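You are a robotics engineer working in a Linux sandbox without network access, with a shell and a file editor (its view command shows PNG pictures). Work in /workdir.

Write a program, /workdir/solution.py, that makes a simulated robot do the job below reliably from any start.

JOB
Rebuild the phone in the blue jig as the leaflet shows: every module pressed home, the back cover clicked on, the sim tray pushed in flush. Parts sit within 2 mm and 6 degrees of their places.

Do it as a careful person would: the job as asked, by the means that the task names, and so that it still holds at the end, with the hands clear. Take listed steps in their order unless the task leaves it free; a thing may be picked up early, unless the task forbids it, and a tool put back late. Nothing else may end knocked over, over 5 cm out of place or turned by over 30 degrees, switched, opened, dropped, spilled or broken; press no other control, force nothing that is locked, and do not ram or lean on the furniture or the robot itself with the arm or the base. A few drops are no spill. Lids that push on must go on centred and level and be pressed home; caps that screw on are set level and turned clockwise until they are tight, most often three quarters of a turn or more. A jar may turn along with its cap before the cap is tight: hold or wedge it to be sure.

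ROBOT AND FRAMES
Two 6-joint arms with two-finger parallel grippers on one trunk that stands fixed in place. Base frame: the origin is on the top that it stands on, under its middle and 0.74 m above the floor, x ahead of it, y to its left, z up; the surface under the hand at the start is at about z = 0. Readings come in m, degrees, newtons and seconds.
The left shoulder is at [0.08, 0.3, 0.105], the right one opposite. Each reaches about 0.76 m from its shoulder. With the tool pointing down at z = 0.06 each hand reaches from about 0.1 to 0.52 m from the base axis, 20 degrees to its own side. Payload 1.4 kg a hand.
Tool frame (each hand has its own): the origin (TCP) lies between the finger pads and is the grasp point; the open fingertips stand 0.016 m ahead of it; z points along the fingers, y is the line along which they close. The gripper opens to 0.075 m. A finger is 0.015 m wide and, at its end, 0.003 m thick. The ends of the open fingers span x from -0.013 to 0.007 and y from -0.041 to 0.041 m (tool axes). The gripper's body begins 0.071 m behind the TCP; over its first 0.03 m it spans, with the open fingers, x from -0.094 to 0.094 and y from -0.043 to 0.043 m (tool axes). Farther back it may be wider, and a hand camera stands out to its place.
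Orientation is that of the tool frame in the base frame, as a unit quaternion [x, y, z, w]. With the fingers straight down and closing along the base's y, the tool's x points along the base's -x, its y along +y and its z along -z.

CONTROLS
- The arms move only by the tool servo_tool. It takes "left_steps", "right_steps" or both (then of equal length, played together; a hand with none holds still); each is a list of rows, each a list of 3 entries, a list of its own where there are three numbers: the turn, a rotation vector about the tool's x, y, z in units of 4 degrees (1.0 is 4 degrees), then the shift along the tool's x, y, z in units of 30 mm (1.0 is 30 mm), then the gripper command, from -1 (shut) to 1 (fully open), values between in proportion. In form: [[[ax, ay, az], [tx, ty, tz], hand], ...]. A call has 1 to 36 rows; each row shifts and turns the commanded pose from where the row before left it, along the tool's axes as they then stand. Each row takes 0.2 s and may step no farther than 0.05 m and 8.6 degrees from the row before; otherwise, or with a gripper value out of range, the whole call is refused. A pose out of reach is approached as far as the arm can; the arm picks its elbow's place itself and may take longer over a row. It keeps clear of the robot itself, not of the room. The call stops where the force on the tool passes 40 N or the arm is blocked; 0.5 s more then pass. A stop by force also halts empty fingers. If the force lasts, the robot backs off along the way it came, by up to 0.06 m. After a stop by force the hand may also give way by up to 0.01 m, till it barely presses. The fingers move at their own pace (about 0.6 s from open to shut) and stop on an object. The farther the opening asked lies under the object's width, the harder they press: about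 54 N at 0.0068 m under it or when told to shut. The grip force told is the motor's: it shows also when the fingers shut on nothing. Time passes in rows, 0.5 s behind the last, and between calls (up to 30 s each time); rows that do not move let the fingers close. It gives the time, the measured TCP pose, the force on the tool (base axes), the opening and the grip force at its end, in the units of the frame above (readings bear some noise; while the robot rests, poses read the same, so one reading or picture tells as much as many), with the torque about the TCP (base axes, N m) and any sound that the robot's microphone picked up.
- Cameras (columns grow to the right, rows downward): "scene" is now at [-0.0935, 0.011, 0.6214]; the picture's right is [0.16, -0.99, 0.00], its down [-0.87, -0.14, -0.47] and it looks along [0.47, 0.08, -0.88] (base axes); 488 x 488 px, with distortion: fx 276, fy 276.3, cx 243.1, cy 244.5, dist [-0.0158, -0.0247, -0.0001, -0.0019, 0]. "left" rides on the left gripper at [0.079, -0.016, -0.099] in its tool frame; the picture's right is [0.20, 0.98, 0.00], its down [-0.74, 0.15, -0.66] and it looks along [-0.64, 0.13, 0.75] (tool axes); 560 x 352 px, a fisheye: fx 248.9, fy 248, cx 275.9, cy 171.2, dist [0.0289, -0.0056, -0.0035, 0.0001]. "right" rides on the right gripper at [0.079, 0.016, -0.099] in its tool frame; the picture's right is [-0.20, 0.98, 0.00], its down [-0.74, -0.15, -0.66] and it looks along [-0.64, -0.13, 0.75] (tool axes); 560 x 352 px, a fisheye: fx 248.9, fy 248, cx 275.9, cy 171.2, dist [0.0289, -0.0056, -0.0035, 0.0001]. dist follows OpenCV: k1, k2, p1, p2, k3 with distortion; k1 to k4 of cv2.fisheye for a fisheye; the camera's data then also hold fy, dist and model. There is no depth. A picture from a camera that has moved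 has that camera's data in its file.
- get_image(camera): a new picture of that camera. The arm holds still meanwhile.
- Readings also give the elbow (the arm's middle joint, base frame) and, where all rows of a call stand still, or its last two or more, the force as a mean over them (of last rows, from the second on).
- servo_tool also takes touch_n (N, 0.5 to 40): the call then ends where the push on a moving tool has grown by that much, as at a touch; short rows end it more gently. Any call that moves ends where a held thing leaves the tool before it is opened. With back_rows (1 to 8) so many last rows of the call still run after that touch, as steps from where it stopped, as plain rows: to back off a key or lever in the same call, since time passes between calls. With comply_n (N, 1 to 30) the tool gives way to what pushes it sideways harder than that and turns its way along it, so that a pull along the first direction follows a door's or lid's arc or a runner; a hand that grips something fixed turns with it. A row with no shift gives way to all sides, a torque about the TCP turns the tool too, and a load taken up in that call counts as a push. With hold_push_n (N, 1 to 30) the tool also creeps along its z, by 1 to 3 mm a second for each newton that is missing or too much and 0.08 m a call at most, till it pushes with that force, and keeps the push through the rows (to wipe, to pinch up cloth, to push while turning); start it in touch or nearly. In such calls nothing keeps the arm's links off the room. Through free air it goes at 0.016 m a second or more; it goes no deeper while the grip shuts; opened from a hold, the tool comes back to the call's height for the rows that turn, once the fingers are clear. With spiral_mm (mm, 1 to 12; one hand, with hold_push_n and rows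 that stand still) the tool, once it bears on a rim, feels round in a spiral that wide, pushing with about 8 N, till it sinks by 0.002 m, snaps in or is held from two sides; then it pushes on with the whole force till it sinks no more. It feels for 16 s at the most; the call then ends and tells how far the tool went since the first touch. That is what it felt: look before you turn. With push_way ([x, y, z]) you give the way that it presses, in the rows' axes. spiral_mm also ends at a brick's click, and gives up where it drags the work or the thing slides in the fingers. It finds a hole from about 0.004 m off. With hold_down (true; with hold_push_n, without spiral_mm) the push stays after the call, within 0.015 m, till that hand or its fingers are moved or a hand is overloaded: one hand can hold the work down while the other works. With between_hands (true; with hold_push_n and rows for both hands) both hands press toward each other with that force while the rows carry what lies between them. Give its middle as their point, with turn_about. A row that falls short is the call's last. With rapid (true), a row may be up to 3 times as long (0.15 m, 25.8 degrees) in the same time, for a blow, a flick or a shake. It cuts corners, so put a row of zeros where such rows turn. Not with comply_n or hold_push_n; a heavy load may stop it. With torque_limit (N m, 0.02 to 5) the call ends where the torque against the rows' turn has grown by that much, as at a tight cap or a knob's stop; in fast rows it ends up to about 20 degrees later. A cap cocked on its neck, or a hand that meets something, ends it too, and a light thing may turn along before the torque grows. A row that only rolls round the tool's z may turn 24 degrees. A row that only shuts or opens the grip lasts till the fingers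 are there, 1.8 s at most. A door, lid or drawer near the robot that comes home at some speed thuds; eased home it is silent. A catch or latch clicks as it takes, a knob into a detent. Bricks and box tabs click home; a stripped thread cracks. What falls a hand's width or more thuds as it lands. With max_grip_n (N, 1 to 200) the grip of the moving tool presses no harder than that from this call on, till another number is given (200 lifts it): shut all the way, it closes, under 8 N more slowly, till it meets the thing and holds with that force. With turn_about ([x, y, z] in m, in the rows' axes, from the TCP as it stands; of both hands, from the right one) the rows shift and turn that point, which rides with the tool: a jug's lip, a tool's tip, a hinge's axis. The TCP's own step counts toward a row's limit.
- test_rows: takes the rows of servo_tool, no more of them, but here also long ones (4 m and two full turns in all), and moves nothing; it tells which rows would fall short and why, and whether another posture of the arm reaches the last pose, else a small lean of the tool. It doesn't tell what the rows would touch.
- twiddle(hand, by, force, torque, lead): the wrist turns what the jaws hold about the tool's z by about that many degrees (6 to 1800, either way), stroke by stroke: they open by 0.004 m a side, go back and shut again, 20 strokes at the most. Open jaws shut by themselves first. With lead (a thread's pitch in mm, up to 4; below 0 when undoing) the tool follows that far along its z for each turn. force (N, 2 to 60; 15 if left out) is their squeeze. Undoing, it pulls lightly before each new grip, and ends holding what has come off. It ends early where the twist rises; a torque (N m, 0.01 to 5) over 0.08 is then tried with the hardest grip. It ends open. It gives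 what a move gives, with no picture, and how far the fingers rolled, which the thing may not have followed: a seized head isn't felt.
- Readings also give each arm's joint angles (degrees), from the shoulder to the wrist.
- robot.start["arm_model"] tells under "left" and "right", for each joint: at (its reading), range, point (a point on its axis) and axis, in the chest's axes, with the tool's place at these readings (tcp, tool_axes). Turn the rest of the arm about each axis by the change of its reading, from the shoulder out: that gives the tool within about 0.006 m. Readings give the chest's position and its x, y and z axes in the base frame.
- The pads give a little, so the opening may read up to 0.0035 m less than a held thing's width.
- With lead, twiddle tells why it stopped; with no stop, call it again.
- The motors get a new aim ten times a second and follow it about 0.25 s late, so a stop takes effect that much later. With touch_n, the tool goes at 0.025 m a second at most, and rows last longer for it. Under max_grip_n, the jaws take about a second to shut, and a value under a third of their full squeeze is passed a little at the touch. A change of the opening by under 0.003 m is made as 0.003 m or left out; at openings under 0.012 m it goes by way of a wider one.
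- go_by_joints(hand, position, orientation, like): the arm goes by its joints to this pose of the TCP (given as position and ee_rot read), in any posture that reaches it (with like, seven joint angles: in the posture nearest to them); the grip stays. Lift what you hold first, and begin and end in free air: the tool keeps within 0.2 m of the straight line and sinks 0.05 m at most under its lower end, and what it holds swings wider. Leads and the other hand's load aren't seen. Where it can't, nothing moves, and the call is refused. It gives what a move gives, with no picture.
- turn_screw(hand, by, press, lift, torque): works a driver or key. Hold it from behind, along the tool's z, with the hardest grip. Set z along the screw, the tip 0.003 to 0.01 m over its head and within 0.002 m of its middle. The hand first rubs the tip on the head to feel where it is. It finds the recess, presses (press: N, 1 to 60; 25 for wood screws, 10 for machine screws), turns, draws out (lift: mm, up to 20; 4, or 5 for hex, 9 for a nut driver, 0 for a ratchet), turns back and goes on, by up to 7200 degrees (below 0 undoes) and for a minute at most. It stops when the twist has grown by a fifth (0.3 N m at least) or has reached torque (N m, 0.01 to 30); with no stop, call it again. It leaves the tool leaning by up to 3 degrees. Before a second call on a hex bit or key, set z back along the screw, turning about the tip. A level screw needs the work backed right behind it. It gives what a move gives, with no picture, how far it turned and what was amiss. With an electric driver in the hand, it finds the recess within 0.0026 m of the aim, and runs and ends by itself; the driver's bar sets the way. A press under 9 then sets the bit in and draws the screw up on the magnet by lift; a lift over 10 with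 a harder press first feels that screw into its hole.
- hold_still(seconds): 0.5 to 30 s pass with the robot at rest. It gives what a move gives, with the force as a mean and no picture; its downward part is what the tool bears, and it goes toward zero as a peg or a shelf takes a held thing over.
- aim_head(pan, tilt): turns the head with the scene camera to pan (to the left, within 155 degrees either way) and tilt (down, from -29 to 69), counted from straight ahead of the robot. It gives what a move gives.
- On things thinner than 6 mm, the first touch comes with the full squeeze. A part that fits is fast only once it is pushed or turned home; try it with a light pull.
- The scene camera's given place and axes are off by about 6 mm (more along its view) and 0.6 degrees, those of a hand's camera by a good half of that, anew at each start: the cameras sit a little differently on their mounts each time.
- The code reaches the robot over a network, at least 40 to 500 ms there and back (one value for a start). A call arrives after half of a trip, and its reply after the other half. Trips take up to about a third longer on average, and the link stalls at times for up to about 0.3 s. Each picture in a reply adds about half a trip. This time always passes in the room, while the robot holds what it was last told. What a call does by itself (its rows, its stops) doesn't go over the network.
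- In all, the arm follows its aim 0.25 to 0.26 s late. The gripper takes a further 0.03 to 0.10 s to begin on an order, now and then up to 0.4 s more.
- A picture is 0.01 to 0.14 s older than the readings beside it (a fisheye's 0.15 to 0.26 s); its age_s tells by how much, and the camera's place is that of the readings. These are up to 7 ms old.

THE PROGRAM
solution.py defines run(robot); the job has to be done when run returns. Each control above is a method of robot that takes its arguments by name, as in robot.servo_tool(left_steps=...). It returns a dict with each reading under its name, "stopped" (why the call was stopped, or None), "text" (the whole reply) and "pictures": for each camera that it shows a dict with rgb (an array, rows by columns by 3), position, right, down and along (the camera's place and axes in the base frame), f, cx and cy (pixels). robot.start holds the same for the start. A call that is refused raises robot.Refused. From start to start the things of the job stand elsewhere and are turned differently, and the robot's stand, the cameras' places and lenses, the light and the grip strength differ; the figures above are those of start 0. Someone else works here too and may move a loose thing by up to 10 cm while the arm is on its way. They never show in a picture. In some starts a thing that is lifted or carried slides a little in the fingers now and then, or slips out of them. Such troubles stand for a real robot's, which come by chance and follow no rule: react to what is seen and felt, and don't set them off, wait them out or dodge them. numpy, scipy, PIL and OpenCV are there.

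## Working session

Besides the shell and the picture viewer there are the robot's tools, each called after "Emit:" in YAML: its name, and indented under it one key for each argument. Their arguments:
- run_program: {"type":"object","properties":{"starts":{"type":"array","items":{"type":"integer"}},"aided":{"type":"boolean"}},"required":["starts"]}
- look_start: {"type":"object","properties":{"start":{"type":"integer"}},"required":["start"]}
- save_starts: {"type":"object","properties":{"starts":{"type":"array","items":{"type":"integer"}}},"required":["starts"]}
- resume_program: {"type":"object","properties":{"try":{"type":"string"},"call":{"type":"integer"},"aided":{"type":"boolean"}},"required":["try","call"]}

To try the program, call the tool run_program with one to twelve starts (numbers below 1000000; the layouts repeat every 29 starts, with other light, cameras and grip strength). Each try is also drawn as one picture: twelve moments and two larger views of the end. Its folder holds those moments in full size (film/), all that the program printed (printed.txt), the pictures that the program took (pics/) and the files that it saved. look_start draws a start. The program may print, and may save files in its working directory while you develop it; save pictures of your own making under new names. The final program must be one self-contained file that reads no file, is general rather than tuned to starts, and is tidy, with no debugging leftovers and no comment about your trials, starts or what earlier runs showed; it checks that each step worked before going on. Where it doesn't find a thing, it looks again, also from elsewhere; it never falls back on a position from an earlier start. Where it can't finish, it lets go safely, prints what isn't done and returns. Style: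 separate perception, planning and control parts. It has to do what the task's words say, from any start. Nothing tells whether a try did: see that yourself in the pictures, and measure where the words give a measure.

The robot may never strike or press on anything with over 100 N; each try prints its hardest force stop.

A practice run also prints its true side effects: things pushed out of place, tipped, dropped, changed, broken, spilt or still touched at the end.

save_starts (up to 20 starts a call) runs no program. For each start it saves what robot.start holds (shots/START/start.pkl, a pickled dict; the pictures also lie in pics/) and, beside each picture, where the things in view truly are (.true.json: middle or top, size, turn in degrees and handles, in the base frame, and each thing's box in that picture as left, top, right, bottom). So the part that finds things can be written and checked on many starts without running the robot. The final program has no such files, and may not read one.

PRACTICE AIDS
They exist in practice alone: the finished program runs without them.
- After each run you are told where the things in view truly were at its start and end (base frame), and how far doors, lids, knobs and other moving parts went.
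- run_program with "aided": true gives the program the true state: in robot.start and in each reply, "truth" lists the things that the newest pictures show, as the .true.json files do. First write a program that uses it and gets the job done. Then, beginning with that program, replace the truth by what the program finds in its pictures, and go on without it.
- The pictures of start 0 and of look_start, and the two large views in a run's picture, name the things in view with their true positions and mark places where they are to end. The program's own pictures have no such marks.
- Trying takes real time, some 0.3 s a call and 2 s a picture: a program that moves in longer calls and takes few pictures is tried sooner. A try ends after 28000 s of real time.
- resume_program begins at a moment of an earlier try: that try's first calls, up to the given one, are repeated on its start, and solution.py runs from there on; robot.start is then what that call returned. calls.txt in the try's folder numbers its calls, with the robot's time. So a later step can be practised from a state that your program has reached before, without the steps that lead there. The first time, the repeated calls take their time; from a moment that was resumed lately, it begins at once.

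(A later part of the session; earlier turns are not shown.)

```bash
cd /workdir; cat src/b_models.py; cat src/h_control.py
```

```text
# ----------------------------------------------------------------------------
# Models of the things. Each has its origin in the middle of its underside and,
# once built in, its axes along the jig's: y toward the phone's camera end.
# ----------------------------------------------------------------------------

COLOURS = {
    "table": (185, 150, 100), "finger": (62, 60, 58), "blue": (55, 125, 215), "pad": (62, 62, 62),
    "screw": (205, 205, 205), "case": (165, 165, 165), "deck": (150, 152, 156), "rib": (62, 62, 64),
    "slot": (15, 15, 15), "pink": (200, 155, 170), "post": (170, 130, 140), "green": (40, 125, 70),
    "navy": (70, 95, 170), "chip": (65, 65, 68), "die": (100, 100, 108), "gold": (220, 175, 60),
    "steel": (200, 200, 202), "copper": (215, 125, 65), "white": (225, 225, 215), "black": (55, 55, 55),
    "red": (190, 55, 50), "glass": (50, 52, 65), "yellow": (240, 200, 60), "orange": (230, 140, 40),
    "teal": (65, 165, 160),
}

POST_TOP = 14.0
DECK = 28.0
RIM = 30.0
POCKETS = [  # middle, size and floor
    (-5.5, -12.3, 43.5, 47.9, 25.4), (0, -57.1, 54.2, 12.1, 25.4), (-14, -43.7, 26.3, 12.7, 25.4),
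    (6.4, -43.7, 12.7, 12.7, 25.5), (18.6, 55.1, 14.7, 14.4, 24.6), (1.9, 55.1, 13.4, 13.3, 25.1),
    (-16.6, 55, 18.2, 11.2, 25.2)]


def jig_solids():
    """The jig with the open phone frame in it."""
    solids = [box(0, 0, 83.5, 180.2, 0, 5.7, "blue"), box(0, 0, 51.9, 144.5, 5.7, 22, "pad")]
    for a in (1, -1):
        solids.append(span(-16, 16, 66.6 * a, 72.2 * a, 5.7, 26.9, "blue"))
        for b in (1, -1):
            solids += [disc(34.2 * a, 82.4 * b, 5.6, 5.7, 7.5, "screw"),
                       span(30.6 * a, 36.1 * a, 44.2 * b, 58.2 * b, 5.7, 26.9, "blue")]
    outer, inner = rounded(56.75, 128.75, 3.75, 3), rounded(55, 127, 2.85, 3)
    solids += [box(0, 0, 60, 132, 22.4, DECK - 0.07, "case", 5.4), prism(inner, 26, DECK, "deck")]
    for x, y, size_x, size_y, _ in POCKETS:
        low, high = rounded(size_x, size_y, 0) + (x, y), rounded(size_x + 2.15, size_y + 2.15, 0) + (x, y)
        solids.append(Solid([(*p, DECK - 0.7) for p in low] + [(*p, DECK + 0.02) for p in high], "rib", "deck"))
    for x, y, size_x, size_y, floor in POCKETS:
        solids.append(Solid(box(x, y, size_x, size_y, floor, DECK - 0.68, "rib").points, "rib", "deck"))
    solids += ring(outer, inner, 25, RIM, "rib")
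    solids += [box(0, y, 55.2, 1.24, 27, 29.05, "rib") for y in (46.35, 12.2)]
    return solids + [span(-30.03, -29, 20.7, 37.5, 25.2, 27.15, "slot")]


def finger_solids(opening, margin=0.0):
    """Both fingers in the tip's axes: the tool's, moved to the middle of the fingertips' edge."""
    sections = [(-0.8, -6, 6, -0.14, 2.7), (-27.3, -30.7, 5.7, 0.83, 7.66), (-67.7, -56.7, 6, 3.3, 24.4)]
    corners = [[(x, 0.5065 * opening + y, z + margin) for x in (back - margin, front + margin)
                for y in (inner - margin, outer + margin)] for z, back, front, inner, outer in sections]
    return [Solid(np.array(lower + upper) * (1, side, 1), "finger")
            for side in (1, -1) for lower, upper in zip(corners, corners[1:])]


TIP_IN_TOOL = pose((-0.8, 0, 16.5))
TIP_LENGTH = 12.0
WIDEST = 75.0
PALM = [span(-30, 9, -80, 80, -96, -62, "finger")]
GRIPPER_BODY = np.array([*product((-94, -47, 47, 94), (-43, 0, 43), (-87.5, -117.5)),
                         *product((-10,), (-85, 85), (-70,)), *product((-50, 50), (-45, 45), (-160, -210))])


def hand_outline(opening):
    return np.vstack([GRIPPER_BODY, *(solid.points for solid in finger_solids(opening))])


@dataclass
class Grip:
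    """A way to hold a part: the hand's yaws, the place of the fingertips' middle,
    the part's width there, and the pitches that the hand may have, best first."""
    yaws: tuple
    point: tuple
    width: float
    pitches: tuple = (0, 5, -5, 10, -10, 15, -15, 20, -20)


ACROSS_X, ACROSS_Y = (90, -90), (0, 180)


@dataclass(eq=False)
class Part:
    """`grips` are listed best first. `post` is its stand's place and size on its rest.
    It takes a `push` of so many newtons at most, looks the same after a turn by `symmetry`,
    and its underside is `hollow` so deep.
    `lies` are the poses in which it can lie on a level top: face up, face down, and on its sides."""
    name: str
    solids: list
    rest: str
    post: tuple
    seat: tuple
    grips: list
    snaps: bool = True
    push: float = 33.0
    symmetry: float = 360.0
    hollow: float = 0.0

    def __post_init__(self):
        self.size = np.ptp(np.vstack([solid.points for solid in self.solids]), axis=0)
        self.top = self.height((0, 0))
        self.pushes = np.outer(np.arange(self.push, 6, -6)[::-1], (0, 0, -1))
        half = self.size[:2] / 2 - 0.6
        grid = np.stack(np.meshgrid(*[np.linspace(-end, end, 2 + int(end)) for end in half]), -1).reshape(-1, 2)
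        tops = surface(self.solids, grid)
        sole = self.hollow * (abs(grid) < half - 0.1).all(1)
        self.skin = np.vstack([np.c_[grid, sole][tops > 0], np.c_[grid, tops][tops > 0]])
        self.centre = pose((0, 0, self.size[2] / 2))
        sides = [(90, 0, 0), (0, 90, 0), (-90, 0, 0), (0, -90, 0)][:int(np.ceil(self.symmetry / 90))]
        self.lies = []
        for turn in [(0, 0, 0), (180, 0, 0)] + sides:
            height = abs(pose(turn=turn)[2, :3]) @ self.size
            if height < 7 * self.size[2]:
                self.lies.append(pose((0, 0, height / 2), turn) @ inverse(self.centre))

    def height(self, place):
        return surface(self.solids, np.array([place[:2]], float))[0]


def both_ways(size_x, size_y, z):
    return [Grip(ACROSS_Y, (0, 0, z), size_y), Grip(ACROSS_X, (0, 0, z), size_x)]


def shield_solids(size_x, size_y, height, colour, holes):
    inside = Solid(box(0, 0, size_x - 1.6, size_y - 1.6, -0.02, 2, colour).points, colour, colour)
    return [box(0, 0, size_x, size_y, 0, height, colour, 1.5), inside] + [
        box(*hole, 1.1, 1.1, 2.2, height + 0.03, "black") for hole in holes]


def camera_solids(side, barrel, glass, colour):
    return [box(0, 0, side, side, 0, 5.1, "steel"),
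            disc(0, 0, barrel, 1, 7.8, colour), disc(0, 0, glass, 1, 7.9, "glass")]


PORT_BOARD = Part(
    "port board",
    [box(0, 0, 53.7, 11.5, 0, 1.35, "navy"), box(22.3, 2.2, 7.6, 6.3, 0.5, 2.3, "gold"),
     box(11, 0, 6, 7.9, 0.5, 4.3, "chip"), box(0, -1.5, 8.4, 7.4, 0.5, 4.2, "steel"),
     box(-17.1, 0, 11.9, 7.9, 0.5, 4.3, "chip")],
    "module rest", (-45.1, -42.1, 34.6, 7.6, 14), (0, -57.1, 25.4),
    [Grip(ACROSS_Y, (0, 0, -1.4), 11.5), Grip(ACROSS_Y, (-17.1, 0, 1.4), 7.9), Grip(ACROSS_Y, (13, 0, 1.4), 7.9)])
MAIN_BOARD = Part(
    "main board",
    [box(0, 0, 53.7, 32.1, 0, 1.6, "green"), box(-10, 0, 23, 19, 1, 3.65, "chip"),
     box(-10, 0, 12.1, 12.2, 1, 3.75, "die"), box(15, 8, 13.8, 9.9, 1, 3.55, "chip"),
     box(22.3, -11.2, 6.6, 6, 1, 1.9, "gold")],
    "board rest", (-45, 30, 39.5, 20.5, 14.3), (0, 29.3, DECK),
    both_ways(53.7, 32, -1.2) + [Grip(ACROSS_Y, (-10, 0, 1.6), 19)])
RADIO_SHIELD = Part(
    "radio shield", shield_solids(16.8, 12.9, 2.8, "copper", [(-4, 0), (4, 0)]),
    "board rest", (60.1, -40.1, 10.4, 7.4, 16), (15, 37.3, 29.5), both_ways(17, 13, 0), symmetry=180, hollow=2)
SHIELD_PLATE = Part(
    "shield plate", shield_solids(26.1, 22.1, 3, "steel", product((-8, 0, 8), (-6, 6))),
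    "board rest", (-55, -28.2, 17.2, 14.5, 16), (-10, 29.3, 29.5), both_ways(26, 22, 0), symmetry=180, hollow=2)
EARPIECE = Part(
    "earpiece", [box(0, 0, 17.1, 9.9, 0, 6, "white", 0.8), box(0, 0, 12.8, 4.8, 1, 6.05, "chip")],
    "board rest", (60.2, -2.1, 11.4, 7.2, 14), (-16.6, 55, 25.4), both_ways(17, 10, 3),
    snaps=False, push=15, symmetry=180)
SMALL_CAMERA = Part(
    "small camera", camera_solids(11.5, 10.1, 5.75, "red"),
    "board rest", (60.2, 36, 7.7, 7.9, 14), (1.9, 55.1, 25.1), both_ways(11.5, 11.5, 2.3), symmetry=90)
LARGE_CAMERA = Part(
    "large camera", camera_solids(12.5, 10.9, 6.7, "black"),
    "board rest", (18, 36, 8.6, 8.3, 14), (18.6, 55.1, 24.6), both_ways(12.5, 12.5, 2.3), symmetry=90)
MOTOR = Part(
    "vibration motor", [disc(0, 0, 11.3, 0, 5.7, "gold"), disc(0, 0, 7, 1, 5.8, "chip")],
    "module rest", (14.1, -2, 7.6, 7.5, 14), (6.7, -43.7, 25.3), both_ways(11.3, 11.3, 2.7),
    snaps=False, push=7, symmetry=0.1)
LOUDSPEAKER = Part(
    "loudspeaker", [box(0, 0, 25.7, 11.9, 0, 6.4, "black", 1), box(0, 0, 18.3, 8.3, 1, 6.5, "steel")],
    "module rest", (14.1, -42.1, 17.8, 7.7, 14), (-14, -43.7, 25.4), both_ways(25.7, 12, 3.2), symmetry=180)
BATTERY = Part(
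    "battery", [box(0, 0, 42.5, 47.2, 0, 5.95, "chip"), span(-21.2, 21.2, 17.4, 23.65, 5, 6, "yellow")],
    "module rest", (-46.1, 24.2, 28, 33, 14), (-5.5, -12.3, 25.4), both_ways(42.5, 47, 2.8)[::-1],
    snaps=False, push=15)
LINK_STRIP = Part(
    "link strip",
    [box(0, 0, 8.4, 76, 0, 2.25, "orange")] + [box(0, y, 7.9, 7.7, 2.25, 4.6, "steel") for y in (-34.2, 34.2)],
    "module rest", (60.3, 4, 5.4, 47.4, 14), (22.3, -18, 28.1),
    [Grip(ACROSS_X, (0, y, -0.5), 8.4) for y in (0, -18, 18, -32, 32)], symmetry=180)
BACK_COVER = Part(
    "back cover",
    [box(0, 0, 59.5, 132, 0, 7.6, "teal", 5.7), box(10.6, 54.7, 33.8, 18.2, 1, 7.7, "black", 4.7),
     disc(18.9, 54.7, 12.1, 1, 7.8, "steel"), disc(2.5, 54.7, 10.8, 1, 7.8, "steel"),
     disc(18.9, 54.7, 9.4, 1, 7.85, "glass"), disc(2.5, 54.7, 8.35, 1, 7.85, "glass")],
    None, None, (0, 0, DECK), [Grip(ACROSS_X, (0, y, 2.5), 60) for y in (0, -25, 25)], hollow=5)
SIM_TRAY = Part(
    "sim tray",
    [span(-12.6, 15.1, -8.05, 8.05, 0, 1.45, "steel"), span(-15.1, -12.6, -8, 8, 0, 1.75, "teal"),
     span(-8, 7.8, -5.5, 5.5, 0.5, 1.55, "white"), span(-2.8, 6.3, -3.85, 3.85, 0.5, 1.6, "gold")],
    "board rest", (2, -28.2, 19.8, 11.5, 14), (-15, 29.1, 25.1),
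    [Grip((0,), (-10, 0, -3.2), 16, (30, 25, 35)), Grip((0,), (-12.5, 0, -2.4), 16, (20, 15)),
     Grip((0,), (-14.5, 0, -1.4), 16, (10, 5, 0))], snaps=False)

LEAFLET_ORDER = [PORT_BOARD, MAIN_BOARD, RADIO_SHIELD, SHIELD_PLATE, EARPIECE, SMALL_CAMERA, LARGE_CAMERA,
                 LOUDSPEAKER, MOTOR, BATTERY, LINK_STRIP, BACK_COVER, SIM_TRAY]


def rest_solids(name):
    return [box(0, 0, 170, 120, 0, 6, "pink")] + [
        box(*part.post[:4], 6, part.post[4], "post") for part in LEAFLET_ORDER if part.rest == name]


FIXTURES = {"jig": jig_solids(), "board rest": rest_solids("board rest"), "module rest": rest_solids("module rest")}


# ----------------------------------------------------------------------------
# Control: one hand, moved in true coordinates.
# ----------------------------------------------------------------------------

class Hand:
    """The soft joints trail their command by a `slack`, which is tracked and allowed for.
    The first joint, which bears no weight, also trails its motor by some backlash."""

    ROWS_PER_CALL = 36
    NO_LIMIT = 200
    BLOCKED = 4.0
    BACKLASH = 0.13
    LOST_TRACK = 2.5
    USUAL_SLACK = np.array([0.24, 0.3, 0.15, 0.1, 0.07, 0.08])
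    STIFFNESS = np.array([24.4, 24.4, 24.4, 12.0, 12.0, 12.0])
    MOST_SLACK = np.array([0.7, 1.0, 1.0, 0.8, 0.5, 0.5])

    def __init__(self, robot, side, estimate, sounds):
        self.robot, self.side, self.estimate, self.sounds = robot, side, estimate, sounds
        self.chain = estimate.chains[side]
        self._read(robot.start, robot.start[f"{side}_joint angles"][0])
        self.slack = np.zeros(6)
        picture = robot.start["pictures"][side]
        self.lens = Lens(picture)
        self.mount = inverse(camera_pose(picture)) @ self.chain.forward(self.angles) @ TIP_IN_TOOL
        self.asked_opening = self.opening

    def _read(self, reply, swing):
        tool = np.eye(4)
        tool[:3, :3] = Rotation.from_quat(reply[f"{self.side}_ee_rot"]).as_matrix()
        tool[:3, 3] = np.multiply(reply[f"{self.side}_position"], 1000)
        self.angles = self.chain.solve(tool, np.array(reply[f"{self.side}_joint angles"])[self.chain.used])
        self.angles[0] += np.clip(swing - self.angles[0], -self.BACKLASH, self.BACKLASH)
        self.opening, self.squeeze = reply[f"{self.side}_opening"] * 1000, reply[f"{self.side}_grip_force"]
        self.sounds += [sound for sound in ("snap", "pop") if sound in (reply.get("heard") or "")]

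    @property
    def tip(self):
        return self.estimate.tip(self.side, self.angles)

    @property
    def camera(self):
        return self.tip @ inverse(self.mount)

    def picture(self):
        return self.robot.get_image(camera=self.side)["pictures"][self.side]["rgb"].astype(np.float32)

    def _rows(self, commands):
        grip = float(np.clip(2 * self.asked_opening / WIDEST - 1, -1, 1))
        tools = self.chain.forward(np.array([self.angles + self.slack, *commands]))
        return {f"{self.side}_steps": [[(turn_of(step) / 4).tolist(), (step[:3, 3] / 30).tolist(), grip]
                                       for step in np.linalg.inv(tools[:-1]) @ tools[1:]]}

    def _play(self, commands, **options):
        """Run through joint commands, one to a row. Returns why it stopped early, if it did."""
        for first in range(0, len(commands), self.ROWS_PER_CALL):
            batch = commands[first:first + self.ROWS_PER_CALL]
            swing = self.angles[0]
            for command in batch:
                swing = np.clip(swing, command[0] - 3 * self.BACKLASH, command[0] + 3 * self.BACKLASH)
            reply = self.robot.servo_tool(**self._rows(batch), **options)
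            self._read(reply, swing)
            if reply["stopped"] or "out of reach" in reply["text"]:
                self.slack = np.zeros(6)
                return reply["stopped"] or "out of reach"
            self.slack = batch[-1] - self.angles
        return None

    def _between(self, start, end, pace, turning):
        """Even steps of the joints, in which the tool shifts and turns by no more than so much."""
        samples = self.chain.forward(np.linspace(start, end, 9))
        steps = np.linalg.inv(samples[:-1]) @ samples[1:]
        length, turn = (8 * np.linalg.norm(part, axis=1).max() for part in (steps[:, :3, 3], turn_of(steps)))
        return np.linspace(start, end, int(max(length / pace, turn / turning)) + 2)

    def _path(self, tips, pace, turning=7):
        """Joint angles that take the wrist along straight lines, as far as the joints' limits allow."""
        ends, limits = self.estimate.angles(self.side, tips), (self.chain.limits + (1.5, -1.5)).T
        if self.chain.room(ends).min() < -10:
            raise Trouble(f"the {self.side} hand cannot reach so far")
        path = [self.angles]
        for end in ends.clip(*limits):
            seeds = self._between(path[-1], end, pace, turning)
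            line = self.chain.forward(seeds)
            guide = np.c_[(line @ self.chain.roll_centre)[:, :2, 3], line[:, 2, 3]]
            line[:, :3, 3] += np.linspace(guide[0], guide[-1], len(line)) - guide
            angles = self.chain.solve(line, seeds)
            for point in np.where(np.isnan(angles), seeds, angles).clip(*limits)[1:]:
                path += list(self._between(path[-1], point, pace + 10, turning + 0.5)[1:])

    def _lead(self, path):
        """Commands for a path: each joint is led by the slack that its direction takes."""
        slack, commands = self.slack.clip(-self.MOST_SLACK, self.MOST_SLACK), []
        for before, angles in zip(path, path[1:]):
            change = angles - before
            slack = slack + (np.sign(change) * self.USUAL_SLACK - slack) * np.minimum(abs(change) / 0.08, 1)
            commands.append(angles + slack)
        return commands

    def can_reach(self, *tips):
        """Ask the robot whether the arm gets through these poses without meeting itself."""
        try:
            return "fall short" not in self.robot.test_rows(**self._rows(self._path(tips, 400, 40)[1:]))["text"]
        except (Trouble, self.robot.Refused):
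            return False

    def move(self, *tips, opening=None, pace=30.0, free=True):
        """Move through true tip poses. A move through `free` air also corrects the tracked slack."""
        if opening is not None:
            self.asked_opening = opening
        step = twist_of(inverse(self.tip) @ tips[-1])
        self.estimate.stir(self.side, np.linalg.norm(step[:3]) + 2 * np.linalg.norm(step[3:]))
        path = self._path(tips, pace)
        commands = self._lead(path)
        stopped = self._play(commands + commands[-1:])
        if stopped:
            raise Trouble(f"the {self.side} hand did not get through: {stopped}")
        if free:
            self.slack += 0.3 * (commands[-1] - path[-1] - self.slack)
            self.slack = self.slack.clip(-self.MOST_SLACK, self.MOST_SLACK)

    def miss(self, goal):
        """How far the tip is off a goal: sideways, and in height."""
        offset = self.tip[:3, 3] - goal[:3, 3]
        return np.linalg.norm(offset[:2]), abs(offset[2])

    def settle(self, goal, tolerance, tries=8):
        """Move to a goal and correct by the readings until it is met (sideways, and in height)."""
        for moves in range(tries):
            if np.less(self.miss(goal), tolerance).all():
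                break
            log("MISS", moves, np.round(self.miss(goal), 1)) if moves and max(self.miss(goal)) > 2.2 else None
            if moves >= 2 and max(self.miss(goal)) > self.BLOCKED:
                raise Trouble(f"something is in the {self.side} hand's way")
            self.move(goal, pace=6)

    def grip(self, opening, force=None, ease=0.0):
        """Move the fingers alone. The arm gives up a share `ease` of its slack, so as not to creep or press on."""
        self.asked_opening = opening
        self.estimate.stir(self.side, 5)
        command = self.angles + (1 - ease) * self.slack
        self._play([command] * (4 if force else 1), **({"max_grip_n": force} if force else {}))

    def shut(self):
        """Shut the empty fingers. With no limit on their force they are quick."""
        for _ in range(3):
            if self.opening < 2 and self.asked_opening == 0:
                return
            self.grip(0, self.NO_LIMIT)
        raise Trouble(f"the {self.side} fingers do not shut")

    def close_on(self, width, force):
        """Shut the fingers. Returns whether they hold something of this width, which the pads narrow a little."""
        for ease in (0.7, 0, 0):
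            self.grip(0, force, ease)
            if self.squeeze > force / 3:
                break
        return abs(self.opening - width + 0.7) < 1.5

    def push(self, forces, until=None):
        """Push on what the tip touches with one force after another, at most `until` a sound is heard; ease off."""
        base, heard = self.angles + self.slack, len(self.sounds)
        tips = self.chain.forward(self.angles + 0.01 * np.eye(7, 6)) @ TIP_IN_TOOL
        commands = base + forces @ (tips[:6, :3, 3] - tips[6, :3, 3]).T / 0.01 / self.STIFFNESS
        for batch in commands[:, None] if until else [commands]:
            ramps = zip([self.angles + self.slack, *batch], batch)
            stopped = self._play([row for before, after in ramps for row in ((before + after) / 2, after, after)])
            if stopped or until in self.sounds[heard:]:
                break
        if not stopped:
            self._play(list(np.linspace(self.angles + self.slack, base, 5)[1:]) + [base])
        if abs(self.slack).max() > self.LOST_TRACK:  # in free air, the robot drops a command far beyond the hand
            self.slack = np.zeros(6)
```

```bash
cd /workdir; cat src/f_scene.py
```

```text
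# ----------------------------------------------------------------------------
# Perception: what lies where.
# ----------------------------------------------------------------------------

WORK_AREA = (40, 640, -450, 500)
CELL = 4
SEARCH_RADIUS = 130.0
STEEPNESS = 2.15

# How far a part may be off in a look: shift and turn in its own axes.
LYING = (1.5, 1.5, 0.02, 0.05, 0.05, 4)
LANDED = (1.5, 1.5, 0.5, 3, 3, 5)
ASTRAY = (3, 3, 1, 2, 2, 8)
TUMBLED = (3, 3, 1, 10, 10, 10)
SLIDING = (3, 0.3, 0.1, 0.3, 1, 1)
HELD = (2.5, 0.1, 0.5, 0.2, 3, 0.3)  # in the tip's axes


@dataclass
class Whereabouts:
    """A part's pose on its `holder`: a fixture, a hand, or, where it lies loose, itself.
    It is `astray` where it has come to lie by chance."""
    holder: str
    pose: np.ndarray
    astray: bool = False


@dataclass
class Sighting:
    """What a look showed: whether it found the fixture, and the part's pose on its holder if it found that."""
    fixture: bool
    part: np.ndarray = None


def square(centre, radius):
    return np.repeat(centre[:2], 2) + (-radius, radius, -radius, radius)


def cell_values(chart, places):
    """What a chart of the work area's cells holds at some places."""
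    cells = ((places[..., :2] - WORK_AREA[::2]) / CELL).round().astype(int).clip(0, np.subtract(chart.shape[::-1], 1))
    return chart[cells[..., 1], cells[..., 0]]


def best_first(entries):
    return sorted(entries, key=lambda entry: -entry[0])


def fingers_of(hand):
    """What a hand hides in the pictures of its own camera."""
    return Body(finger_solids(hand.opening, 0.3) + PALM, hand.mount, mask=True)


def least_turned(part, place, like):
    """Of the poses in which a part looks the same, the one most like another."""
    turn = yaw_of(inverse(place) @ like)
    return place @ flat_pose(0, 0, 0, turn - wrap(turn, part.symmetry))


def alike(part, place, other, shift, turn):
    """Whether two poses of a part differ by less than a shift and a turn."""
    apart = twist_of(inverse(other) @ least_turned(part, place, other))
    return np.linalg.norm(apart[:3]) < shift and np.linalg.norm(apart[3:]) < turn


def near_seat(part, where):
    """Whether a part lies so near its seat that pushing it is all that is left to do."""
    shift = (20, 3) if part is SIM_TRAY else 3
    return (where.holder == "jig" and (abs(where.pose[:2, 3] - part.seat[:2]) < shift).all()
            and where.pose[2, 3] > part.seat[2] - 3
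            and tilt_of(where.pose) < 20 and abs(wrap(yaw_of(where.pose), part.symmetry)) < 8)


def is_home(offset):
    """Whether a part whose top is so far off its place lies down in its seat."""
    return abs(offset[:2]).max() < 1.6 and offset[2] < 0.55


def lie_of(part, place):
    """The way of lying that is nearest to a pose."""
    return min(part.lies, key=lambda lie: tilt_of(place @ inverse(lie)))


def come_to_rest(part, place, eye, relief):
    """One camera cannot tell near from far: slide a pose along the line of sight
    until the part bears on what is under it. Where it can lie level there, it does."""
    lie, middle = lie_of(part, place), (place @ part.centre)[:3, 3]
    level = flat_pose(*middle, yaw_of(place @ inverse(lie))) @ at_height(lie @ part.centre, 0) @ inverse(part.centre)
    ray = (middle - eye) / (eye[2] - middle[2])
    for frame in (level, place):
        sink = 0.0
        for sinks in (np.arange(-20, 20.0), np.linspace(0, 1, 6)):
            points = carry(frame, part.skin) + (sink + sinks[:, None, None]) * ray
            gaps = points[..., 2] - relief(points.reshape(-1, 3)).reshape(len(sinks), -1)
            free = gaps.min(1) > 0
            touches = np.flatnonzero(free[:-1] & ~free[1:])
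            if len(touches) == 0:
                return place
            touch = touches[abs(sinks[touches]).argmin()]
            sink += sinks[touch]
        bearing = carry(lie, part.skin[gaps[touch] < 0.5])[:, :2]
        steady = 0.25 * carry(lie, part.skin)[:, :2].max(0).clip(0, 8)
        if frame is place or len(bearing) and (bearing.min(0) < -steady).all() and (bearing.max(0) > steady).all():
            return pose(sink * ray) @ frame


class Scene:
    """The fixtures and the parts as the cameras have shown them."""

    GOOD_MATCH = 0.53
    AS_EXPECTED = 0.73  # a part that gleams, or is as dark as its pocket, shows by its outline more than by its colours

    def __init__(self, robot, estimate):
        self.robot, self.estimate = robot, estimate
        self.lens = Lens(robot.start["pictures"]["scene"])
        self.parts = {part: Whereabouts(part.rest, flat_pose(*part.post[:2], POST_TOP)) if part.rest else
                      Whereabouts(part.name, np.eye(4)) for part in LEAFLET_ORDER}
        self.head_turn = 0
        self.from_afar = {}
        self.charts = []

    def solids_of(self, fixture, without=None):
        return FIXTURES.get(fixture, []) + [solid for part, where in self.parts.items()
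                                            if where.holder == fixture and part is not without
                                            for solid in moved(part.solids, where.pose)]

    def place_of(self, part):
        return self.estimate.place(self.parts[part].holder) @ self.parts[part].pose

    def standing(self, part):
        """Names of the fixtures and of the parts that lie by themselves, one part aside."""
        loose = [other.name for other, where in self.parts.items() if where.holder == other.name != part.name]
        return [*FIXTURES, *loose]

    def surroundings(self, part):
        """Solids and place of everything that is known to be on the table, a part aside."""
        return [(self.solids_of(name, part), self.estimate.place(name)) for name in self.standing(part)]

    def relief(self, part):
        """A function that tells how high a part's surroundings are under some points."""
        groups = self.surroundings(part)
        return lambda points: np.max([surface(solids, carry(inverse(place), points)[:, :2])
                                      for solids, place in groups], 0)

    def note(self, part, place, holders=FIXTURES):
        """Record that a part lies astray at a place, on one of these fixtures or by itself."""
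        place = least_turned(part, place, self.estimate.place("jig"))
        for holder in holders:
            offset = (inverse(self.estimate.place(holder)) @ place)[:2, 3]
            if (abs(offset) < FIXTURES[holder][0].cage[-1, :2] + 10).all():
                break
        else:
            holder = part.name
            self.estimate.put(holder, place, 3.0)
            self.from_afar.pop(holder, None)
        self.parts[part] = Whereabouts(holder, inverse(self.estimate.place(holder)) @ place, True)

    def follow(self, part, seen, eye):
        """Take in a measured pose of a part on its holder. A part on its post is held to be
        exactly in place unless it is clearly not."""
        where = self.parts[part]
        if where.astray and where.holder in FIXTURES:
            holder = self.estimate.place(where.holder)
            seen = inverse(holder) @ come_to_rest(part, holder @ seen, eye, self.relief(part))
        if where.astray or not alike(part, seen, where.pose, 1.2, 7):
            where.pose = least_turned(part, seen, where.pose)

    def follow_slide(self, part, seen, eye):
        """Take in a held part's measured pose if it has clearly slid. Only the shift across the line of sight shows."""
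        where = self.parts[part]
        ray = (where.pose[:3, 3] - eye) * (1, 0, 1)
        log("drift", (seen - where.pose)[:3, 3], turn_of(seen @ inverse(where.pose)))
        seen = pose(ray * (ray @ (where.pose - seen)[:3, 3]) / (ray @ ray)) @ seen
        if not alike(part, seen, where.pose, 1.6, 8):
            log("ADOPT", (seen - where.pose)[:3, 3])
            where.pose = seen

    def overview(self, turn=0):
        """A picture from the scene camera, with the head turned so far from where it began."""
        if turn != self.head_turn:
            pan, tilt = self.robot.start["head pan, tilt"]
            self.robot.aim_head(pan=pan + turn, tilt=tilt)
            self.head_turn = turn
        return self.robot.get_image(camera="scene")["pictures"]["scene"]

    def bare_table(self, picture):
        """Which cells of the work area show nothing but the table in a picture of the scene camera."""
        seen, inside, _ = top_view(self.lens, np.float32(picture["rgb"]), camera_pose(picture), WORK_AREA, 0, CELL)
        hue = np.log(soften(seen, 0.8) + 20)
        hue -= hue.mean(-1, keepdims=True)
        return inside & (np.linalg.norm(hue - np.median(hue[inside], 0), axis=-1) < 0.13)

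    def find_from_afar(self, picture, solids, before=None):
        """Where a large thing stands in a picture of the scene camera, if it shows: near where it
        stood `before`, or anywhere. Unlike its likeness on the leaflet, it has bare table around it."""
        area = WORK_AREA if before is None else square(before[:3, 3], SEARCH_RADIUS)
        image, camera, bare = picture["rgb"].astype(np.float32), camera_pose(picture), self.bare_table(picture)
        height = np.median([solid.points[:, 2].mean() for solid in solids])
        around = np.pad(rounded(*np.ptp(solids[0].points, axis=0)[:2] + 36, 30, 8), ((0, 0), (0, 1)))
        found = []
        for x, y, yaw, score in propose_places(self.lens, image, camera, solids, area, min(height, 16), 3, 3):
            if score > 0.3 and cell_values(bare, carry(flat_pose(x, y, 0, yaw), around)).mean() > 0.25:
                body = Body(solids, inverse(camera) @ flat_pose(x, y, 0, yaw), (8, 8, 0.5, 0.1, 0.1, 5))
                align_body(self.lens, image, [body], body, 5, 1)
                fit_bodies(self.lens, image, [body], 5)
                log("afar", round(score, 2), round(body.match, 2), (camera @ body.pose)[:2, 3].round())
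                unturned = before is not None and abs(wrap(yaw - yaw_of(before))) < 60
                if body.match > (0.45 if unturned else 0.7):
                    found.append((score + body.match + 0.1 * unturned, camera @ body.pose))
        return max(found, key=lambda entry: entry[0])[1] if found else None

    def survey(self, picture, names):
        """Look for large things in a picture of the scene camera, and start anew with those
        that have moved since the last time. Returns the ones that do not show."""
        missing = []
        for name in names:
            before = self.from_afar.get(name)
            place = self.find_from_afar(picture, self.solids_of(name), before)
            if place is None:
                missing.append(name)
                continue
            if before is None or (abs(twist_of(inverse(before) @ place)) > (4, 4, 9, 9, 9, 2)).any():
                self.estimate.put(name, place)
            self.from_afar[name] = place
        return missing

    def covered(self, holders, margin):
        """Which cells of the work area lie within a margin of these fixtures or loose parts."""
        cells = np.stack(np.meshgrid(np.arange(*WORK_AREA[:2], CELL), np.arange(*WORK_AREA[2:], CELL)), -1)
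        places = [(self.estimate.place(name), self.solids_of(name)[0].cage[-1, :2]) for name in holders]
        return np.any([(abs((cells - place[:2, 3]) @ place[:2, :2]) < half + margin).all(-1)
                       for place, half in places], 0)

    def chart(self, picture):
        """Note how far each cell is from the unknown things on the table; inside them it counts below zero."""
        known = self.bare_table(picture) | self.covered(filter(self.solids_of, self.from_afar), 15)
        outside, inside = (cv2.distanceTransform(mask.astype(np.uint8), cv2.DIST_L2, 5) for mask in (known, ~known))
        self.charts.append((outside - inside) * CELL)

    def skyline(self, places):
        """How high the unknown things beyond the arms' feet may be, if they are as steep as the leaflet."""
        return STEEPNESS * (12 - cell_values(self.charts[0], places)) * (places[..., 0] > 300)

    def was_taken(self, place):
        """Whether some unknown thing has stood at a place, or right beside it, from the start."""
        return cell_values(self.charts[0], place[:3, 3]) < 14

    def ceiling(self, part, places):
        """How high anything but a part may be near some places."""
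        unknown = np.where(cell_values(self.charts[-1], places) > 6, 0, np.maximum(self.skyline(places), 40))
        tops = [cell_values(self.covered([name], 10), places) * max(solid.cage[-1, 2] for solid in self.solids_of(name))
                for name in self.standing(part)]
        return np.max([unknown, *tops], 0)

    def clearance(self, part, places):
        """How far table places are from everything but a part."""
        free = (self.charts[-1] > 0) & ~self.covered(self.standing(part), 0)
        return cell_values(cv2.distanceTransform(np.pad(np.uint8(free), 1), cv2.DIST_L2, 5)[1:-1, 1:-1] * CELL, places)

    def calibrate(self, hand, image):
        """Find the open fingers in a picture of their own camera."""
        fingers = Body(finger_solids(hand.opening), hand.mount, (5, 5, 5, 0.3, 0.3, 0.3), (0, 0, -10))
        palm = Body(PALM, hand.mount, mask=True)
        for reach, scale in ((24, 2), (6, 1)):
            align_body(hand.lens, image, [fingers, palm], fingers, reach, scale)
            palm.pose = fingers.pose
        fit_bodies(hand.lens, image, [fingers, palm], 8)
        if fingers.match > 0.75:
            hand.mount = fingers.pose
        return fingers.match > 0.75

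    def _orient(self, hand, image, fixture, part, expected=True):
        """Fit a fixture to a hand's picture, and learn from that where the hand is. A part on it
        or in the hand is drawn where it is `expected`. Returns the fixture, the fingers and that part."""
        place, where = self.estimate.place(fixture), self.parts.get(part)
        apart = part is not None and fixture != part.name
        doubt = self.estimate.doubt(hand.side, hand.angles, fixture)
        shift, turn = max(2.0, 2 * doubt[:3].max()), max(1.0, 2 * doubt[3:].max())
        anchor = Body(self.solids_of(fixture, part if apart else None), inverse(hand.camera) @ place,
                      (shift,) * 3 + (turn,) * 3, (inverse(place) @ hand.tip)[:3, 3])
        bodies = [anchor, fingers_of(hand)]
        if apart and expected and where.holder == hand.side:
            bodies.append(Body(part.solids, hand.mount @ where.pose))
        for reach, scale in ((60, 3), (16, 2), (6, 1))[0 if shift > 9 else 1 if shift > 3 else 2:]:
            align_body(hand.lens, image, bodies, anchor, reach, scale)
        if apart and expected and where.holder == fixture:
            bodies.append(Body(part.solids, anchor.pose @ where.pose))
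        fit_bodies(hand.lens, image, bodies, 5)
        if anchor.match > self.GOOD_MATCH:
            seen = inverse(anchor.pose) @ hand.mount
            axes = np.kron(np.eye(2), seen[:3, :3])
            noise = 9 * axes.T @ anchor.covariance @ axes + 0.04 ** 2 * np.eye(6)
            self.estimate.observe(hand.side, hand.angles, fixture, seen, noise)
        anchor.freedom = None
        self.last = image, bodies  # dev
        return bodies

    def look(self, hand, fixture, part=None, freedom=None):
        """Take a picture with a hand's camera, learn from it where the hand is relative to
        a fixture, and measure a part that is on that fixture or in the hand."""
        image = hand.picture()
        bodies = self._orient(hand, image, fixture, part)
        sighting = Sighting(bodies[0].match > self.GOOD_MATCH)
        if len(bodies) > 2:
            where, subject = self.parts[part], bodies[2]
            holder = hand.mount if where.holder == hand.side else bodies[0].pose
            subject.pose, subject.freedom = holder @ where.pose, freedom
            if measure(hand.lens, image, bodies, subject) or subject.match + subject.evidence > self.AS_EXPECTED:
                sighting.part = inverse(holder) @ subject.pose
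        elif sighting.fixture and part is not None:
            sighting.part = self.parts[part].pose
        return sighting

    def sticks_out(self, hand, part):
        """Whether a picture from above shows the tray sticking out of its slot, by a millimetre or more."""
        image = hand.picture()
        bodies = self._orient(hand, image, "jig", part, False)
        places = [flat_pose(*part.seat) @ pose((-out, 0, 0)) for out in np.arange(1.5, 24)]
        trays = [Body(part.solids, bodies[0].pose @ place) for place in places]
        evidence = [weigh_evidence(hand.lens, image, bodies + [tray], tray) for tray in trays]
        log("protrusion", np.round(evidence, 2))
        out = max(evidence) > 0.28
        self.parts[part] = Whereabouts("jig", places[np.argmax(evidence)] if out else flat_pose(*part.seat))
        return out

    def known_bodies(self, hand, image, part):
        """Everything but a part, with the things that are well in view fitted to a hand's picture."""
        fitted = {}
        for name in self.standing(part):
            outline = carry(self.estimate.place(name), self.solids_of(name, part)[0].cage)
            if hand.lens.shows(carry(inverse(hand.camera), outline)) > 0.25:
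                anchor = self._orient(hand, image, name, part, False)[0]
                if anchor.match > self.GOOD_MATCH:
                    fitted[name] = anchor
        return [fitted.get(name) or Body(self.solids_of(name, part), inverse(hand.camera) @ self.estimate.place(name))
                for name in self.standing(part)] + [fingers_of(hand)]


class View:
    """A picture of a hand's camera in which a lost part is looked for."""

    def __init__(self, scene, hand, part):
        self.part, self.lens, self.image = part, hand.lens, hand.picture()
        self.known = scene.known_bodies(hand, self.image, part)
        self.camera, self.relief = hand.camera, scene.relief(part)
        self.backdrop = Backdrop(self.lens, self.image, self.known)

    def _guesses(self, area):
        """Poses that the part may have in an area, by its colours and by its outline."""
        part, camera, backdrop = self.part, self.camera, self.backdrop
        spots = backdrop.spots(camera, part, area, 4)
        by_colour = [guess for spot in spots for guess in backdrop.guesses(camera, part, spot)]
        yield from (place for _, place in best_first(by_colour)[:8])
        cell = np.clip(part.size.max() / 30, 0.8, 2.5)
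        for lie, ground in product(part.lies[:2], (3, DECK)):
            solids, height = moved(part.solids, lie), ground + part.size[2]
            for x, y, yaw, _ in propose_places(self.lens, backdrop.strange, camera, solids, area, height, cell, 3):
                place = come_to_rest(part, flat_pose(x, y, ground, yaw) @ lie, camera[:3, 3], self.relief)
                if abs((place @ inverse(lie))[2, 3] - ground) < 16:
                    yield place

    def rate(self, guess):
        """A score for the part's being near a pose, and the pose that fits best."""
        subject = Body(self.part.solids, inverse(self.camera) @ guess, TUMBLED)
        bodies = self.known + [subject]
        if measure(self.lens, self.image, bodies, subject):
            place = come_to_rest(self.part, self.camera @ subject.pose, self.camera[:3, 3], self.relief)
            if 0 < (place @ self.part.centre)[2, 3] < TRAVEL_HEIGHT:
                marks, spill = weigh_markings(self.lens, self.image, bodies), min(self.backdrop.spill(bodies), 1)
                self.notes = subject.match, subject.evidence, marks, spill, subject.pixels  # dev
                return subject.match + subject.evidence + 0.6 * marks - 0.5 * spill, place
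        self.notes = None  # dev
        return 0.0, guess

    def candidates(self, centre, radius):
        """Scores and poses of the different things that look like the part around a place, best first."""
        found = []
        for score, place in best_first(map(self.rate, self._guesses(square(centre, radius)))):
            if score > 0.55 and not any(alike(self.part, place, other, 3, 20) for _, other in found):
                found.append((score, place))
        return found


def verdicts(views, guesses):
    """Mean scores of some poses of a part over several views, each with the best view's own fit, best first."""
    ratings = [[view.rate(guess) for view in views] for guess in guesses]
    return best_first((np.mean([score for score, _ in row]), best_first(row)[0][1]) for row in ratings)
```

```bash
cd /workdir; cat dev/t65.py; cat dev/t88.py; for p in 043 044 048; do python dev/t88.py $p | head -70; done
```

```text
from core import *
import pickle
class FakeRobot:
    Refused=RuntimeError
    def __init__(s,start): s.start=start
def job_at(run,call=None):
    d=pickle.load(open(f'/workdir/runs/{run}/states.pkl','rb')); job=Job(FakeRobot(d['start'])); d=d['states'][call if call is not None else sorted(d['states'])[3]]
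    job.estimate.state[:]=d['state']; job.estimate.covariance[:]=d['cov']; job.scene.from_afar=d['afar']; job.scene.charts=d.get('charts') or [d['room']]
    for k,h in d['hands'].items(): vars(job.hands[k]).update(h)
    job.scene.parts.update({p:Whereabouts(**d['parts'][p.name]) for p in LEAFLET_ORDER})
    return job
if __name__=='__main__':
    rng=np.random.default_rng(0)
    for part in LEAFLET_ORDER:
        job=job_at(sys.argv[1]); S=job.scene
        for lie in part.lies[1:3]:
            seat=job.seat(part)
            while True:
                xy=seat[:2,3]+rng.normal(0,70,2); place=flat_pose(*xy,0,rng.random()*360)@lie
                if S.relief(part)(carry(place,part.skin)).max()==0 and xy[0]>150: break
            S.note(part,place); t=time.time(); L=list(islice(turnovers(S,part,[],seat[:3,3]),3))
            for g,tip in L[:1]:
                P=place@g.pose; rel=tip@inverse(g.pose)
                print(part.name[:10].ljust(10),'%3.0f'%tilt_of(lie),xy.round(),g.side,'pitch %.0f'%-np.degrees(np.arcsin(P[2,0])),'z %.1f'%P[2,3],'spare %.1f'%g.spare,'| tip',tip[:3,3].round(),'pitch %.0f roll %.0f'%tuple(-np.degrees(np.arcsin(tip[2,:2]))),'tilt %.0f fall %.0f'%(tilt_of(rel),carry(rel,part.skin)[:,2].min()),'%.1fs'%(time.time()-t))
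            if not L: print(part.name,tilt_of(lie),xy,'NONE')
import sys,pickle,glob,numpy as np
from scipy.spatial.transform import Rotation
np.set_printoptions(suppress=True,precision=0,linewidth=200)
for d in sorted(sum([glob.glob('runs/%s*'%p) for p in sys.argv[1:]],[])):
    rec=pickle.load(open(d+'/rec.pkl','rb'))['rec']; prev={}; pr=None
    for n,(name,k,r) in enumerate(rec):
        if not r.get('truth') : continue
        cur={t['name']:t for t in r['truth'] if 'centre' in t and 'tilt' in t}
        if name=='servo_tool':
            h='left' if 'left_steps' in k else 'right'
            if len(k[h+'_steps'])==1 and pr is not None and r[h+'_opening']>pr[h+'_opening']+0.002:
                R=Rotation.from_quat(r[h+'_ee_rot']).as_matrix(); z=R[:,2]; f=z[:2]/np.linalg.norm(z[:2])
                for p,t in cur.items():
                    if p in prev and prev[p]["tilt"]>15 and prev[p]['centre'][2]-t['centre'][2]>0.004:
                        a=prev[p]; dd=(np.array(t['centre'])-a['centre'])*1000
                        tip=(np.array(r[h+'_position'])+0.0165*z)*1000
                        print(d[5:],n,p[:12],'tilt',a['tilt'],'foot %.0f'%(a['foot_top_z'][0]*1000),'->',t['tilt'],'fwd %.0f side %.0f'%(dd[:2]@f,dd[0]*f[1]-dd[1]*f[0]),'pitch %.0f'%np.degrees(np.arccos(-z[2])),'xup %.1f'%R[2,0],'width %.0f'%(pr[h+'_opening']*1000))
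        prev.update(cur)
        if 'left_opening' in r: pr=r
043_start176 18 radio shield tilt 119 foot 85 -> 180 fwd -49 side -0 pitch 83 xup -1.0 width 16
043_start176 77 radio shield tilt 90 foot 29 -> 90 fwd 0 side 0 pitch 54 xup 0.8 width 12
043_start179 23 radio shield tilt 121 foot 93 -> 0 fwd -73 side 7 pitch 85 xup -1.0 width 17
043_start179 115 shield plate tilt 119 foot 80 -> 0 fwd -62 side 2 pitch 84 xup -1.0 width 25
043_start182 21 radio shield tilt 121 foot 110 -> 0 fwd -74 side 1 pitch 84 xup 1.0 width 16
044_start177 17 radio shield tilt 115 foot 77 -> 0 fwd -31 side -1 pitch 80 xup -1.0 width 16
044_start177 43 radio shield tilt 114 foot 82 -> 180 fwd -0 side 35 pitch 79 xup -1.0 width 16
044_start177 89 radio shield tilt 91 foot 25 -> 90 fwd 0 side -0 pitch 54 xup -0.8 width 16
044_start177 155 radio shield tilt 21 foot 6 -> 0 fwd -2 side 0 pitch 47 xup -0.7 width 16
044_start177 209 shield plate tilt 114 foot 73 -> 0 fwd -52 side -2 pitch 80 xup -1.0 width 26
044_start177 237 shield plate tilt 115 foot 76 -> 0 fwd -55 side -0 pitch 79 xup -1.0 width 26
044_start177 324 loaded sim t tilt 114 foot 76 -> 0 fwd -41 side -4 pitch 80 xup -1.0 width 30
044_start177 349 loaded sim t tilt 114 foot 79 -> 0 fwd -36 side -0 pitch 79 xup -1.0 width 29
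044_start177 377 loaded sim t tilt 114 foot 72 -> 17 fwd -61 side -6 pitch 80 xup -1.0 width 15
044_start179 16 radio shield tilt 115 foot 80 -> 0 fwd -32 side -1 pitch 78 xup -1.0 width 17
044_start179 136 shield plate tilt 116 foot 98 -> 0 fwd -48 side 0 pitch 81 xup 1.0 width 25
044_start179 171 shield plate tilt 117 foot 101 -> 0 fwd -44 side -0 pitch 82 xup 1.0 width 25
044_start179 210 shield plate tilt 117 foot 82 -> 0 fwd -58 side 0 pitch 83 xup 1.0 width 25
044_start179 235 loaded sim t tilt 114 foot 77 -> 8 fwd -39 side 1 pitch 77 xup -1.0 width 30
044_start182 15 radio shield tilt 115 foot 79 -> 0 fwd -33 side 1 pitch 79 xup -1.0 width 16
044_start182 91 radio shield tilt 115 foot 79 -> 0 fwd -30 side 1 pitch 79 xup -1.0 width 16
044_start182 337 shield plate tilt 114 foot 70 -> 0 fwd -51 side -2 pitch 82 xup -1.0 width 21
044_start182 359 shield plate tilt 113 foot 76 -> 0 fwd -51 side -0 pitch 82 xup -1.0 width 26
048_start261 15 loaded sim t tilt 49 foot 32 -> 0 fwd 13 side -0 pitch 26 xup -0.4 width 29
048_start262 15 main board tilt 59 foot 58 -> 180 fwd 74 side 6 pitch 26 xup -0.4 width 53
048_start262 35 main board tilt 120 foot 42 -> 6 fwd 53 side 24 pitch 35 xup -0.6 width 32
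048_start262 52 main board tilt 46 foot 59 -> 0 fwd 16 side 7 pitch 16 xup -0.3 width 53
048_start262 90 main board tilt 70 foot 55 -> 0 fwd 44 side 1 pitch 36 xup -0.6 width 31
048_start262 109 main board tilt 40 foot 21 -> 0 fwd 6 side -6 pitch 5 xup -0.0 width 53
048_start263 17 phone batter tilt 70 foot 31 -> 0 fwd 28 side 2 pitch 32 xup -0.5 width 42
048_start263 39 phone batter tilt 40 foot 25 -> 0 fwd 21 side -11 pitch 6 xup -0.1 width 42
048_start263 57 phone batter tilt 50 foot 21 -> 0 fwd 17 side -5 pitch 23 xup -0.4 width 46
048_start263 105 phone batter tilt 40 foot 31 -> 0 fwd 16 side 22 pitch 3 xup -0.0 width 42
048_start263 121 phone batter tilt 49 foot 21 -> 0 fwd 15 side -11 pitch 12 xup -0.2 width 42
048_start263 139 phone batter tilt 60 foot 29 -> 0 fwd 42 side 4 pitch 22 xup -0.4 width 42
048_start263 176 phone batter tilt 40 foot 29 -> 0 fwd 16 side 10 pitch 13 xup -0.2 width 46
048_start263 192 phone batter tilt 60 foot 56 -> 180 fwd 67 side 4 pitch 22 xup -0.4 width 46
048_start263 216 phone batter tilt 130 foot 31 -> 180 fwd 35 side -8 pitch 12 xup -0.2 width 46
048_start263 236 phone batter tilt 120 foot 20 -> 180 fwd 30 side 2 pitch 32 xup -0.5 width 46
048_start263 252 phone batter tilt 130 foot 32 -> 180 fwd 30 side -19 pitch 12 xup -0.2 width 46
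048_start263 268 phone batter tilt 120 foot 42 -> 174 fwd 42 side 11 pitch 22 xup -0.4 width 42
048_start263 284 phone batter tilt 123 foot 58 -> 8 fwd 53 side 11 pitch 22 xup -0.4 width 46
048_start264 17 shield plate tilt 39 foot 30 -> 0 fwd 14 side 0 pitch 5 xup -0.1 width 26
048_start264 37 shield plate tilt 60 foot 29 -> 0 fwd 15 side 6 pitch 35 xup -0.6 width 25
048_start264 56 shield plate tilt 70 foot 28 -> 0 fwd 13 side -0 pitch 43 xup -0.7 width 25
048_start264 83 shield plate tilt 70 foot 19 -> 0 fwd 12 side -2 pitch 34 xup -0.6 width 21
048_start264 99 shield plate tilt 70 foot 39 -> 180 fwd 4 side 22 pitch 34 xup -0.6 width 22
048_start264 125 shield plate tilt 120 foot 20 -> 180 fwd 17 side 7 pitch 25 xup -0.4 width 22
048_start264 141 shield plate tilt 130 foot 44 -> 180 fwd 28 side 7 pitch 16 xup -0.3 width 21
048_start264 165 shield plate tilt 121 foot 53 -> 180 fwd 32 side -4 pitch 24 xup -0.4 width 21
048_start264 262 shield plate tilt 120 foot 54 -> 0 fwd 41 side -2 pitch 34 xup -0.6 width 25
048_start264 285 shield plate tilt 69 foot 21 -> 0 fwd 9 side 7 pitch 45 xup 0.7 width 25
048_start264 307 shield plate tilt 69 foot 21 -> 0 fwd 11 side -1 pitch 44 xup -0.7 width 25
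048_start264 323 shield plate tilt 59 foot 42 -> 0 fwd 18 side -0 pitch 34 xup -0.6 width 25
048_start265 18 loaded sim t tilt 60 foot 30 -> 0 fwd 23 side 12 pitch 60 xup -0.9 width 15
048_start265 41 loaded sim t tilt 60 foot 20 -> 180 fwd 33 side 1 pitch 36 xup -0.6 width 29
048_start266 17 main board tilt 49 foot 25 -> 0 fwd 23 side -2 pitch 16 xup -0.3 width 53
048_start266 39 main board tilt 41 foot 32 -> 0 fwd 8 side -4 pitch 16 xup -0.3 width 53
048_start266 56 main board tilt 71 foot 57 -> 180 fwd 80 side 3 pitch 42 xup -0.7 width 53
048_start266 135 main board tilt 120 foot 31 -> 0 fwd 42 side 9 pitch 33 xup -0.5 width 31
048_start266 155 main board tilt 70 foot 32 -> 0 fwd 35 side 2 pitch 43 xup -0.7 width 53
048_start266 174 main board tilt 40 foot 29 -> 0 fwd 11 side -4 pitch 3 xup -0.0 width 31
048_start266 191 main board tilt 70 foot 56 -> 180 fwd 71 side -2 pitch 32 xup -0.5 width 53
048_start266 208 main board tilt 130 foot 31 -> 180 fwd 19 side 11 pitch 26 xup -0.4 width 31
048_start266 227 main board tilt 110 foot 30 -> 180 fwd 38 side -3 pitch 32 xup -0.5 width 31
048_start266 244 main board tilt 110 foot 41 -> 178 fwd 48 side -4 pitch 32 xup -0.5 width 53
048_start266 259 main board tilt 110 foot 22 -> 180 fwd 31 side -4 pitch 43 xup -0.7 width 31
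048_start266 276 main board tilt 120 foot 57 -> 0 fwd 83 side -22 pitch 26 xup -0.4 width 53
048_start266 292 main board tilt 50 foot 42 -> 0 fwd 52 side -19 pitch 16 xup -0.3 width 53
048_start267 15 phone batter tilt 60 foot 42 -> 180 fwd 51 side -13 pitch 22 xup -0.4 width 42
048_start267 32 phone batter tilt 110 foot 33 -> 180 fwd 26 side -17 pitch 36 xup 0.6 width 42
048_start267 49 phone batter tilt 130 foot 56 -> 0 fwd 86 side 23 pitch 14 xup -0.2 width 42
048_start267 65 phone batter tilt 39 foot 24 -> 0 fwd 16 side 4 pitch 16 xup 0.3 width 42
048_start267 80 phone batter tilt 50 foot 43 -> 90 fwd 49 side 20 pitch 48 xup -0.7 width 46
048_start268 18 shield plate tilt 59 foot 57 -> 180 fwd 44 side -0 pitch 25 xup -0.4 width 26
048_start268 38 shield plate tilt 140 foot 41 -> 180 fwd 14 side -1 pitch 5 xup -0.1 width 22
048_start268 119 shield plate tilt 130 foot 41 -> 180 fwd 28 side -0 pitch 24 xup -0.4 width 22
048_start268 142 shield plate tilt 111 foot 56 -> 180 fwd 28 side -1 pitch 34 xup -0.6 width 22
048_start268 168 shield plate tilt 110 foot 40 -> 180 fwd 21 side 1 pitch 34 xup -0.6 width 22
048_start268 243 shield plate tilt 131 foot 20 -> 180 fwd 14 side -0 pitch 15 xup -0.3 width 22
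048_start268 259 shield plate tilt 140 foot 21 -> 180 fwd 8 side -0 pitch 4 xup -0.1 width 22
048_start268 275 shield plate tilt 110 foot 29 -> 180 fwd 17 side -1 pitch 34 xup -0.6 width 22
048_start268 292 shield plate tilt 131 foot 41 -> 180 fwd 23 side -0 pitch 14 xup -0.2 width 25
048_start268 310 shield plate tilt 130 foot 41 -> 180 fwd 28 side -0 pitch 14 xup -0.2 width 25
048_start268 326 shield plate tilt 140 foot 20 -> 180 fwd 7 side -0 pitch 5 xup -0.1 width 25
048_start268 344 shield plate tilt 110 foot 20 -> 180 fwd 13 side -0 pitch 34 xup -0.6 width 25
```

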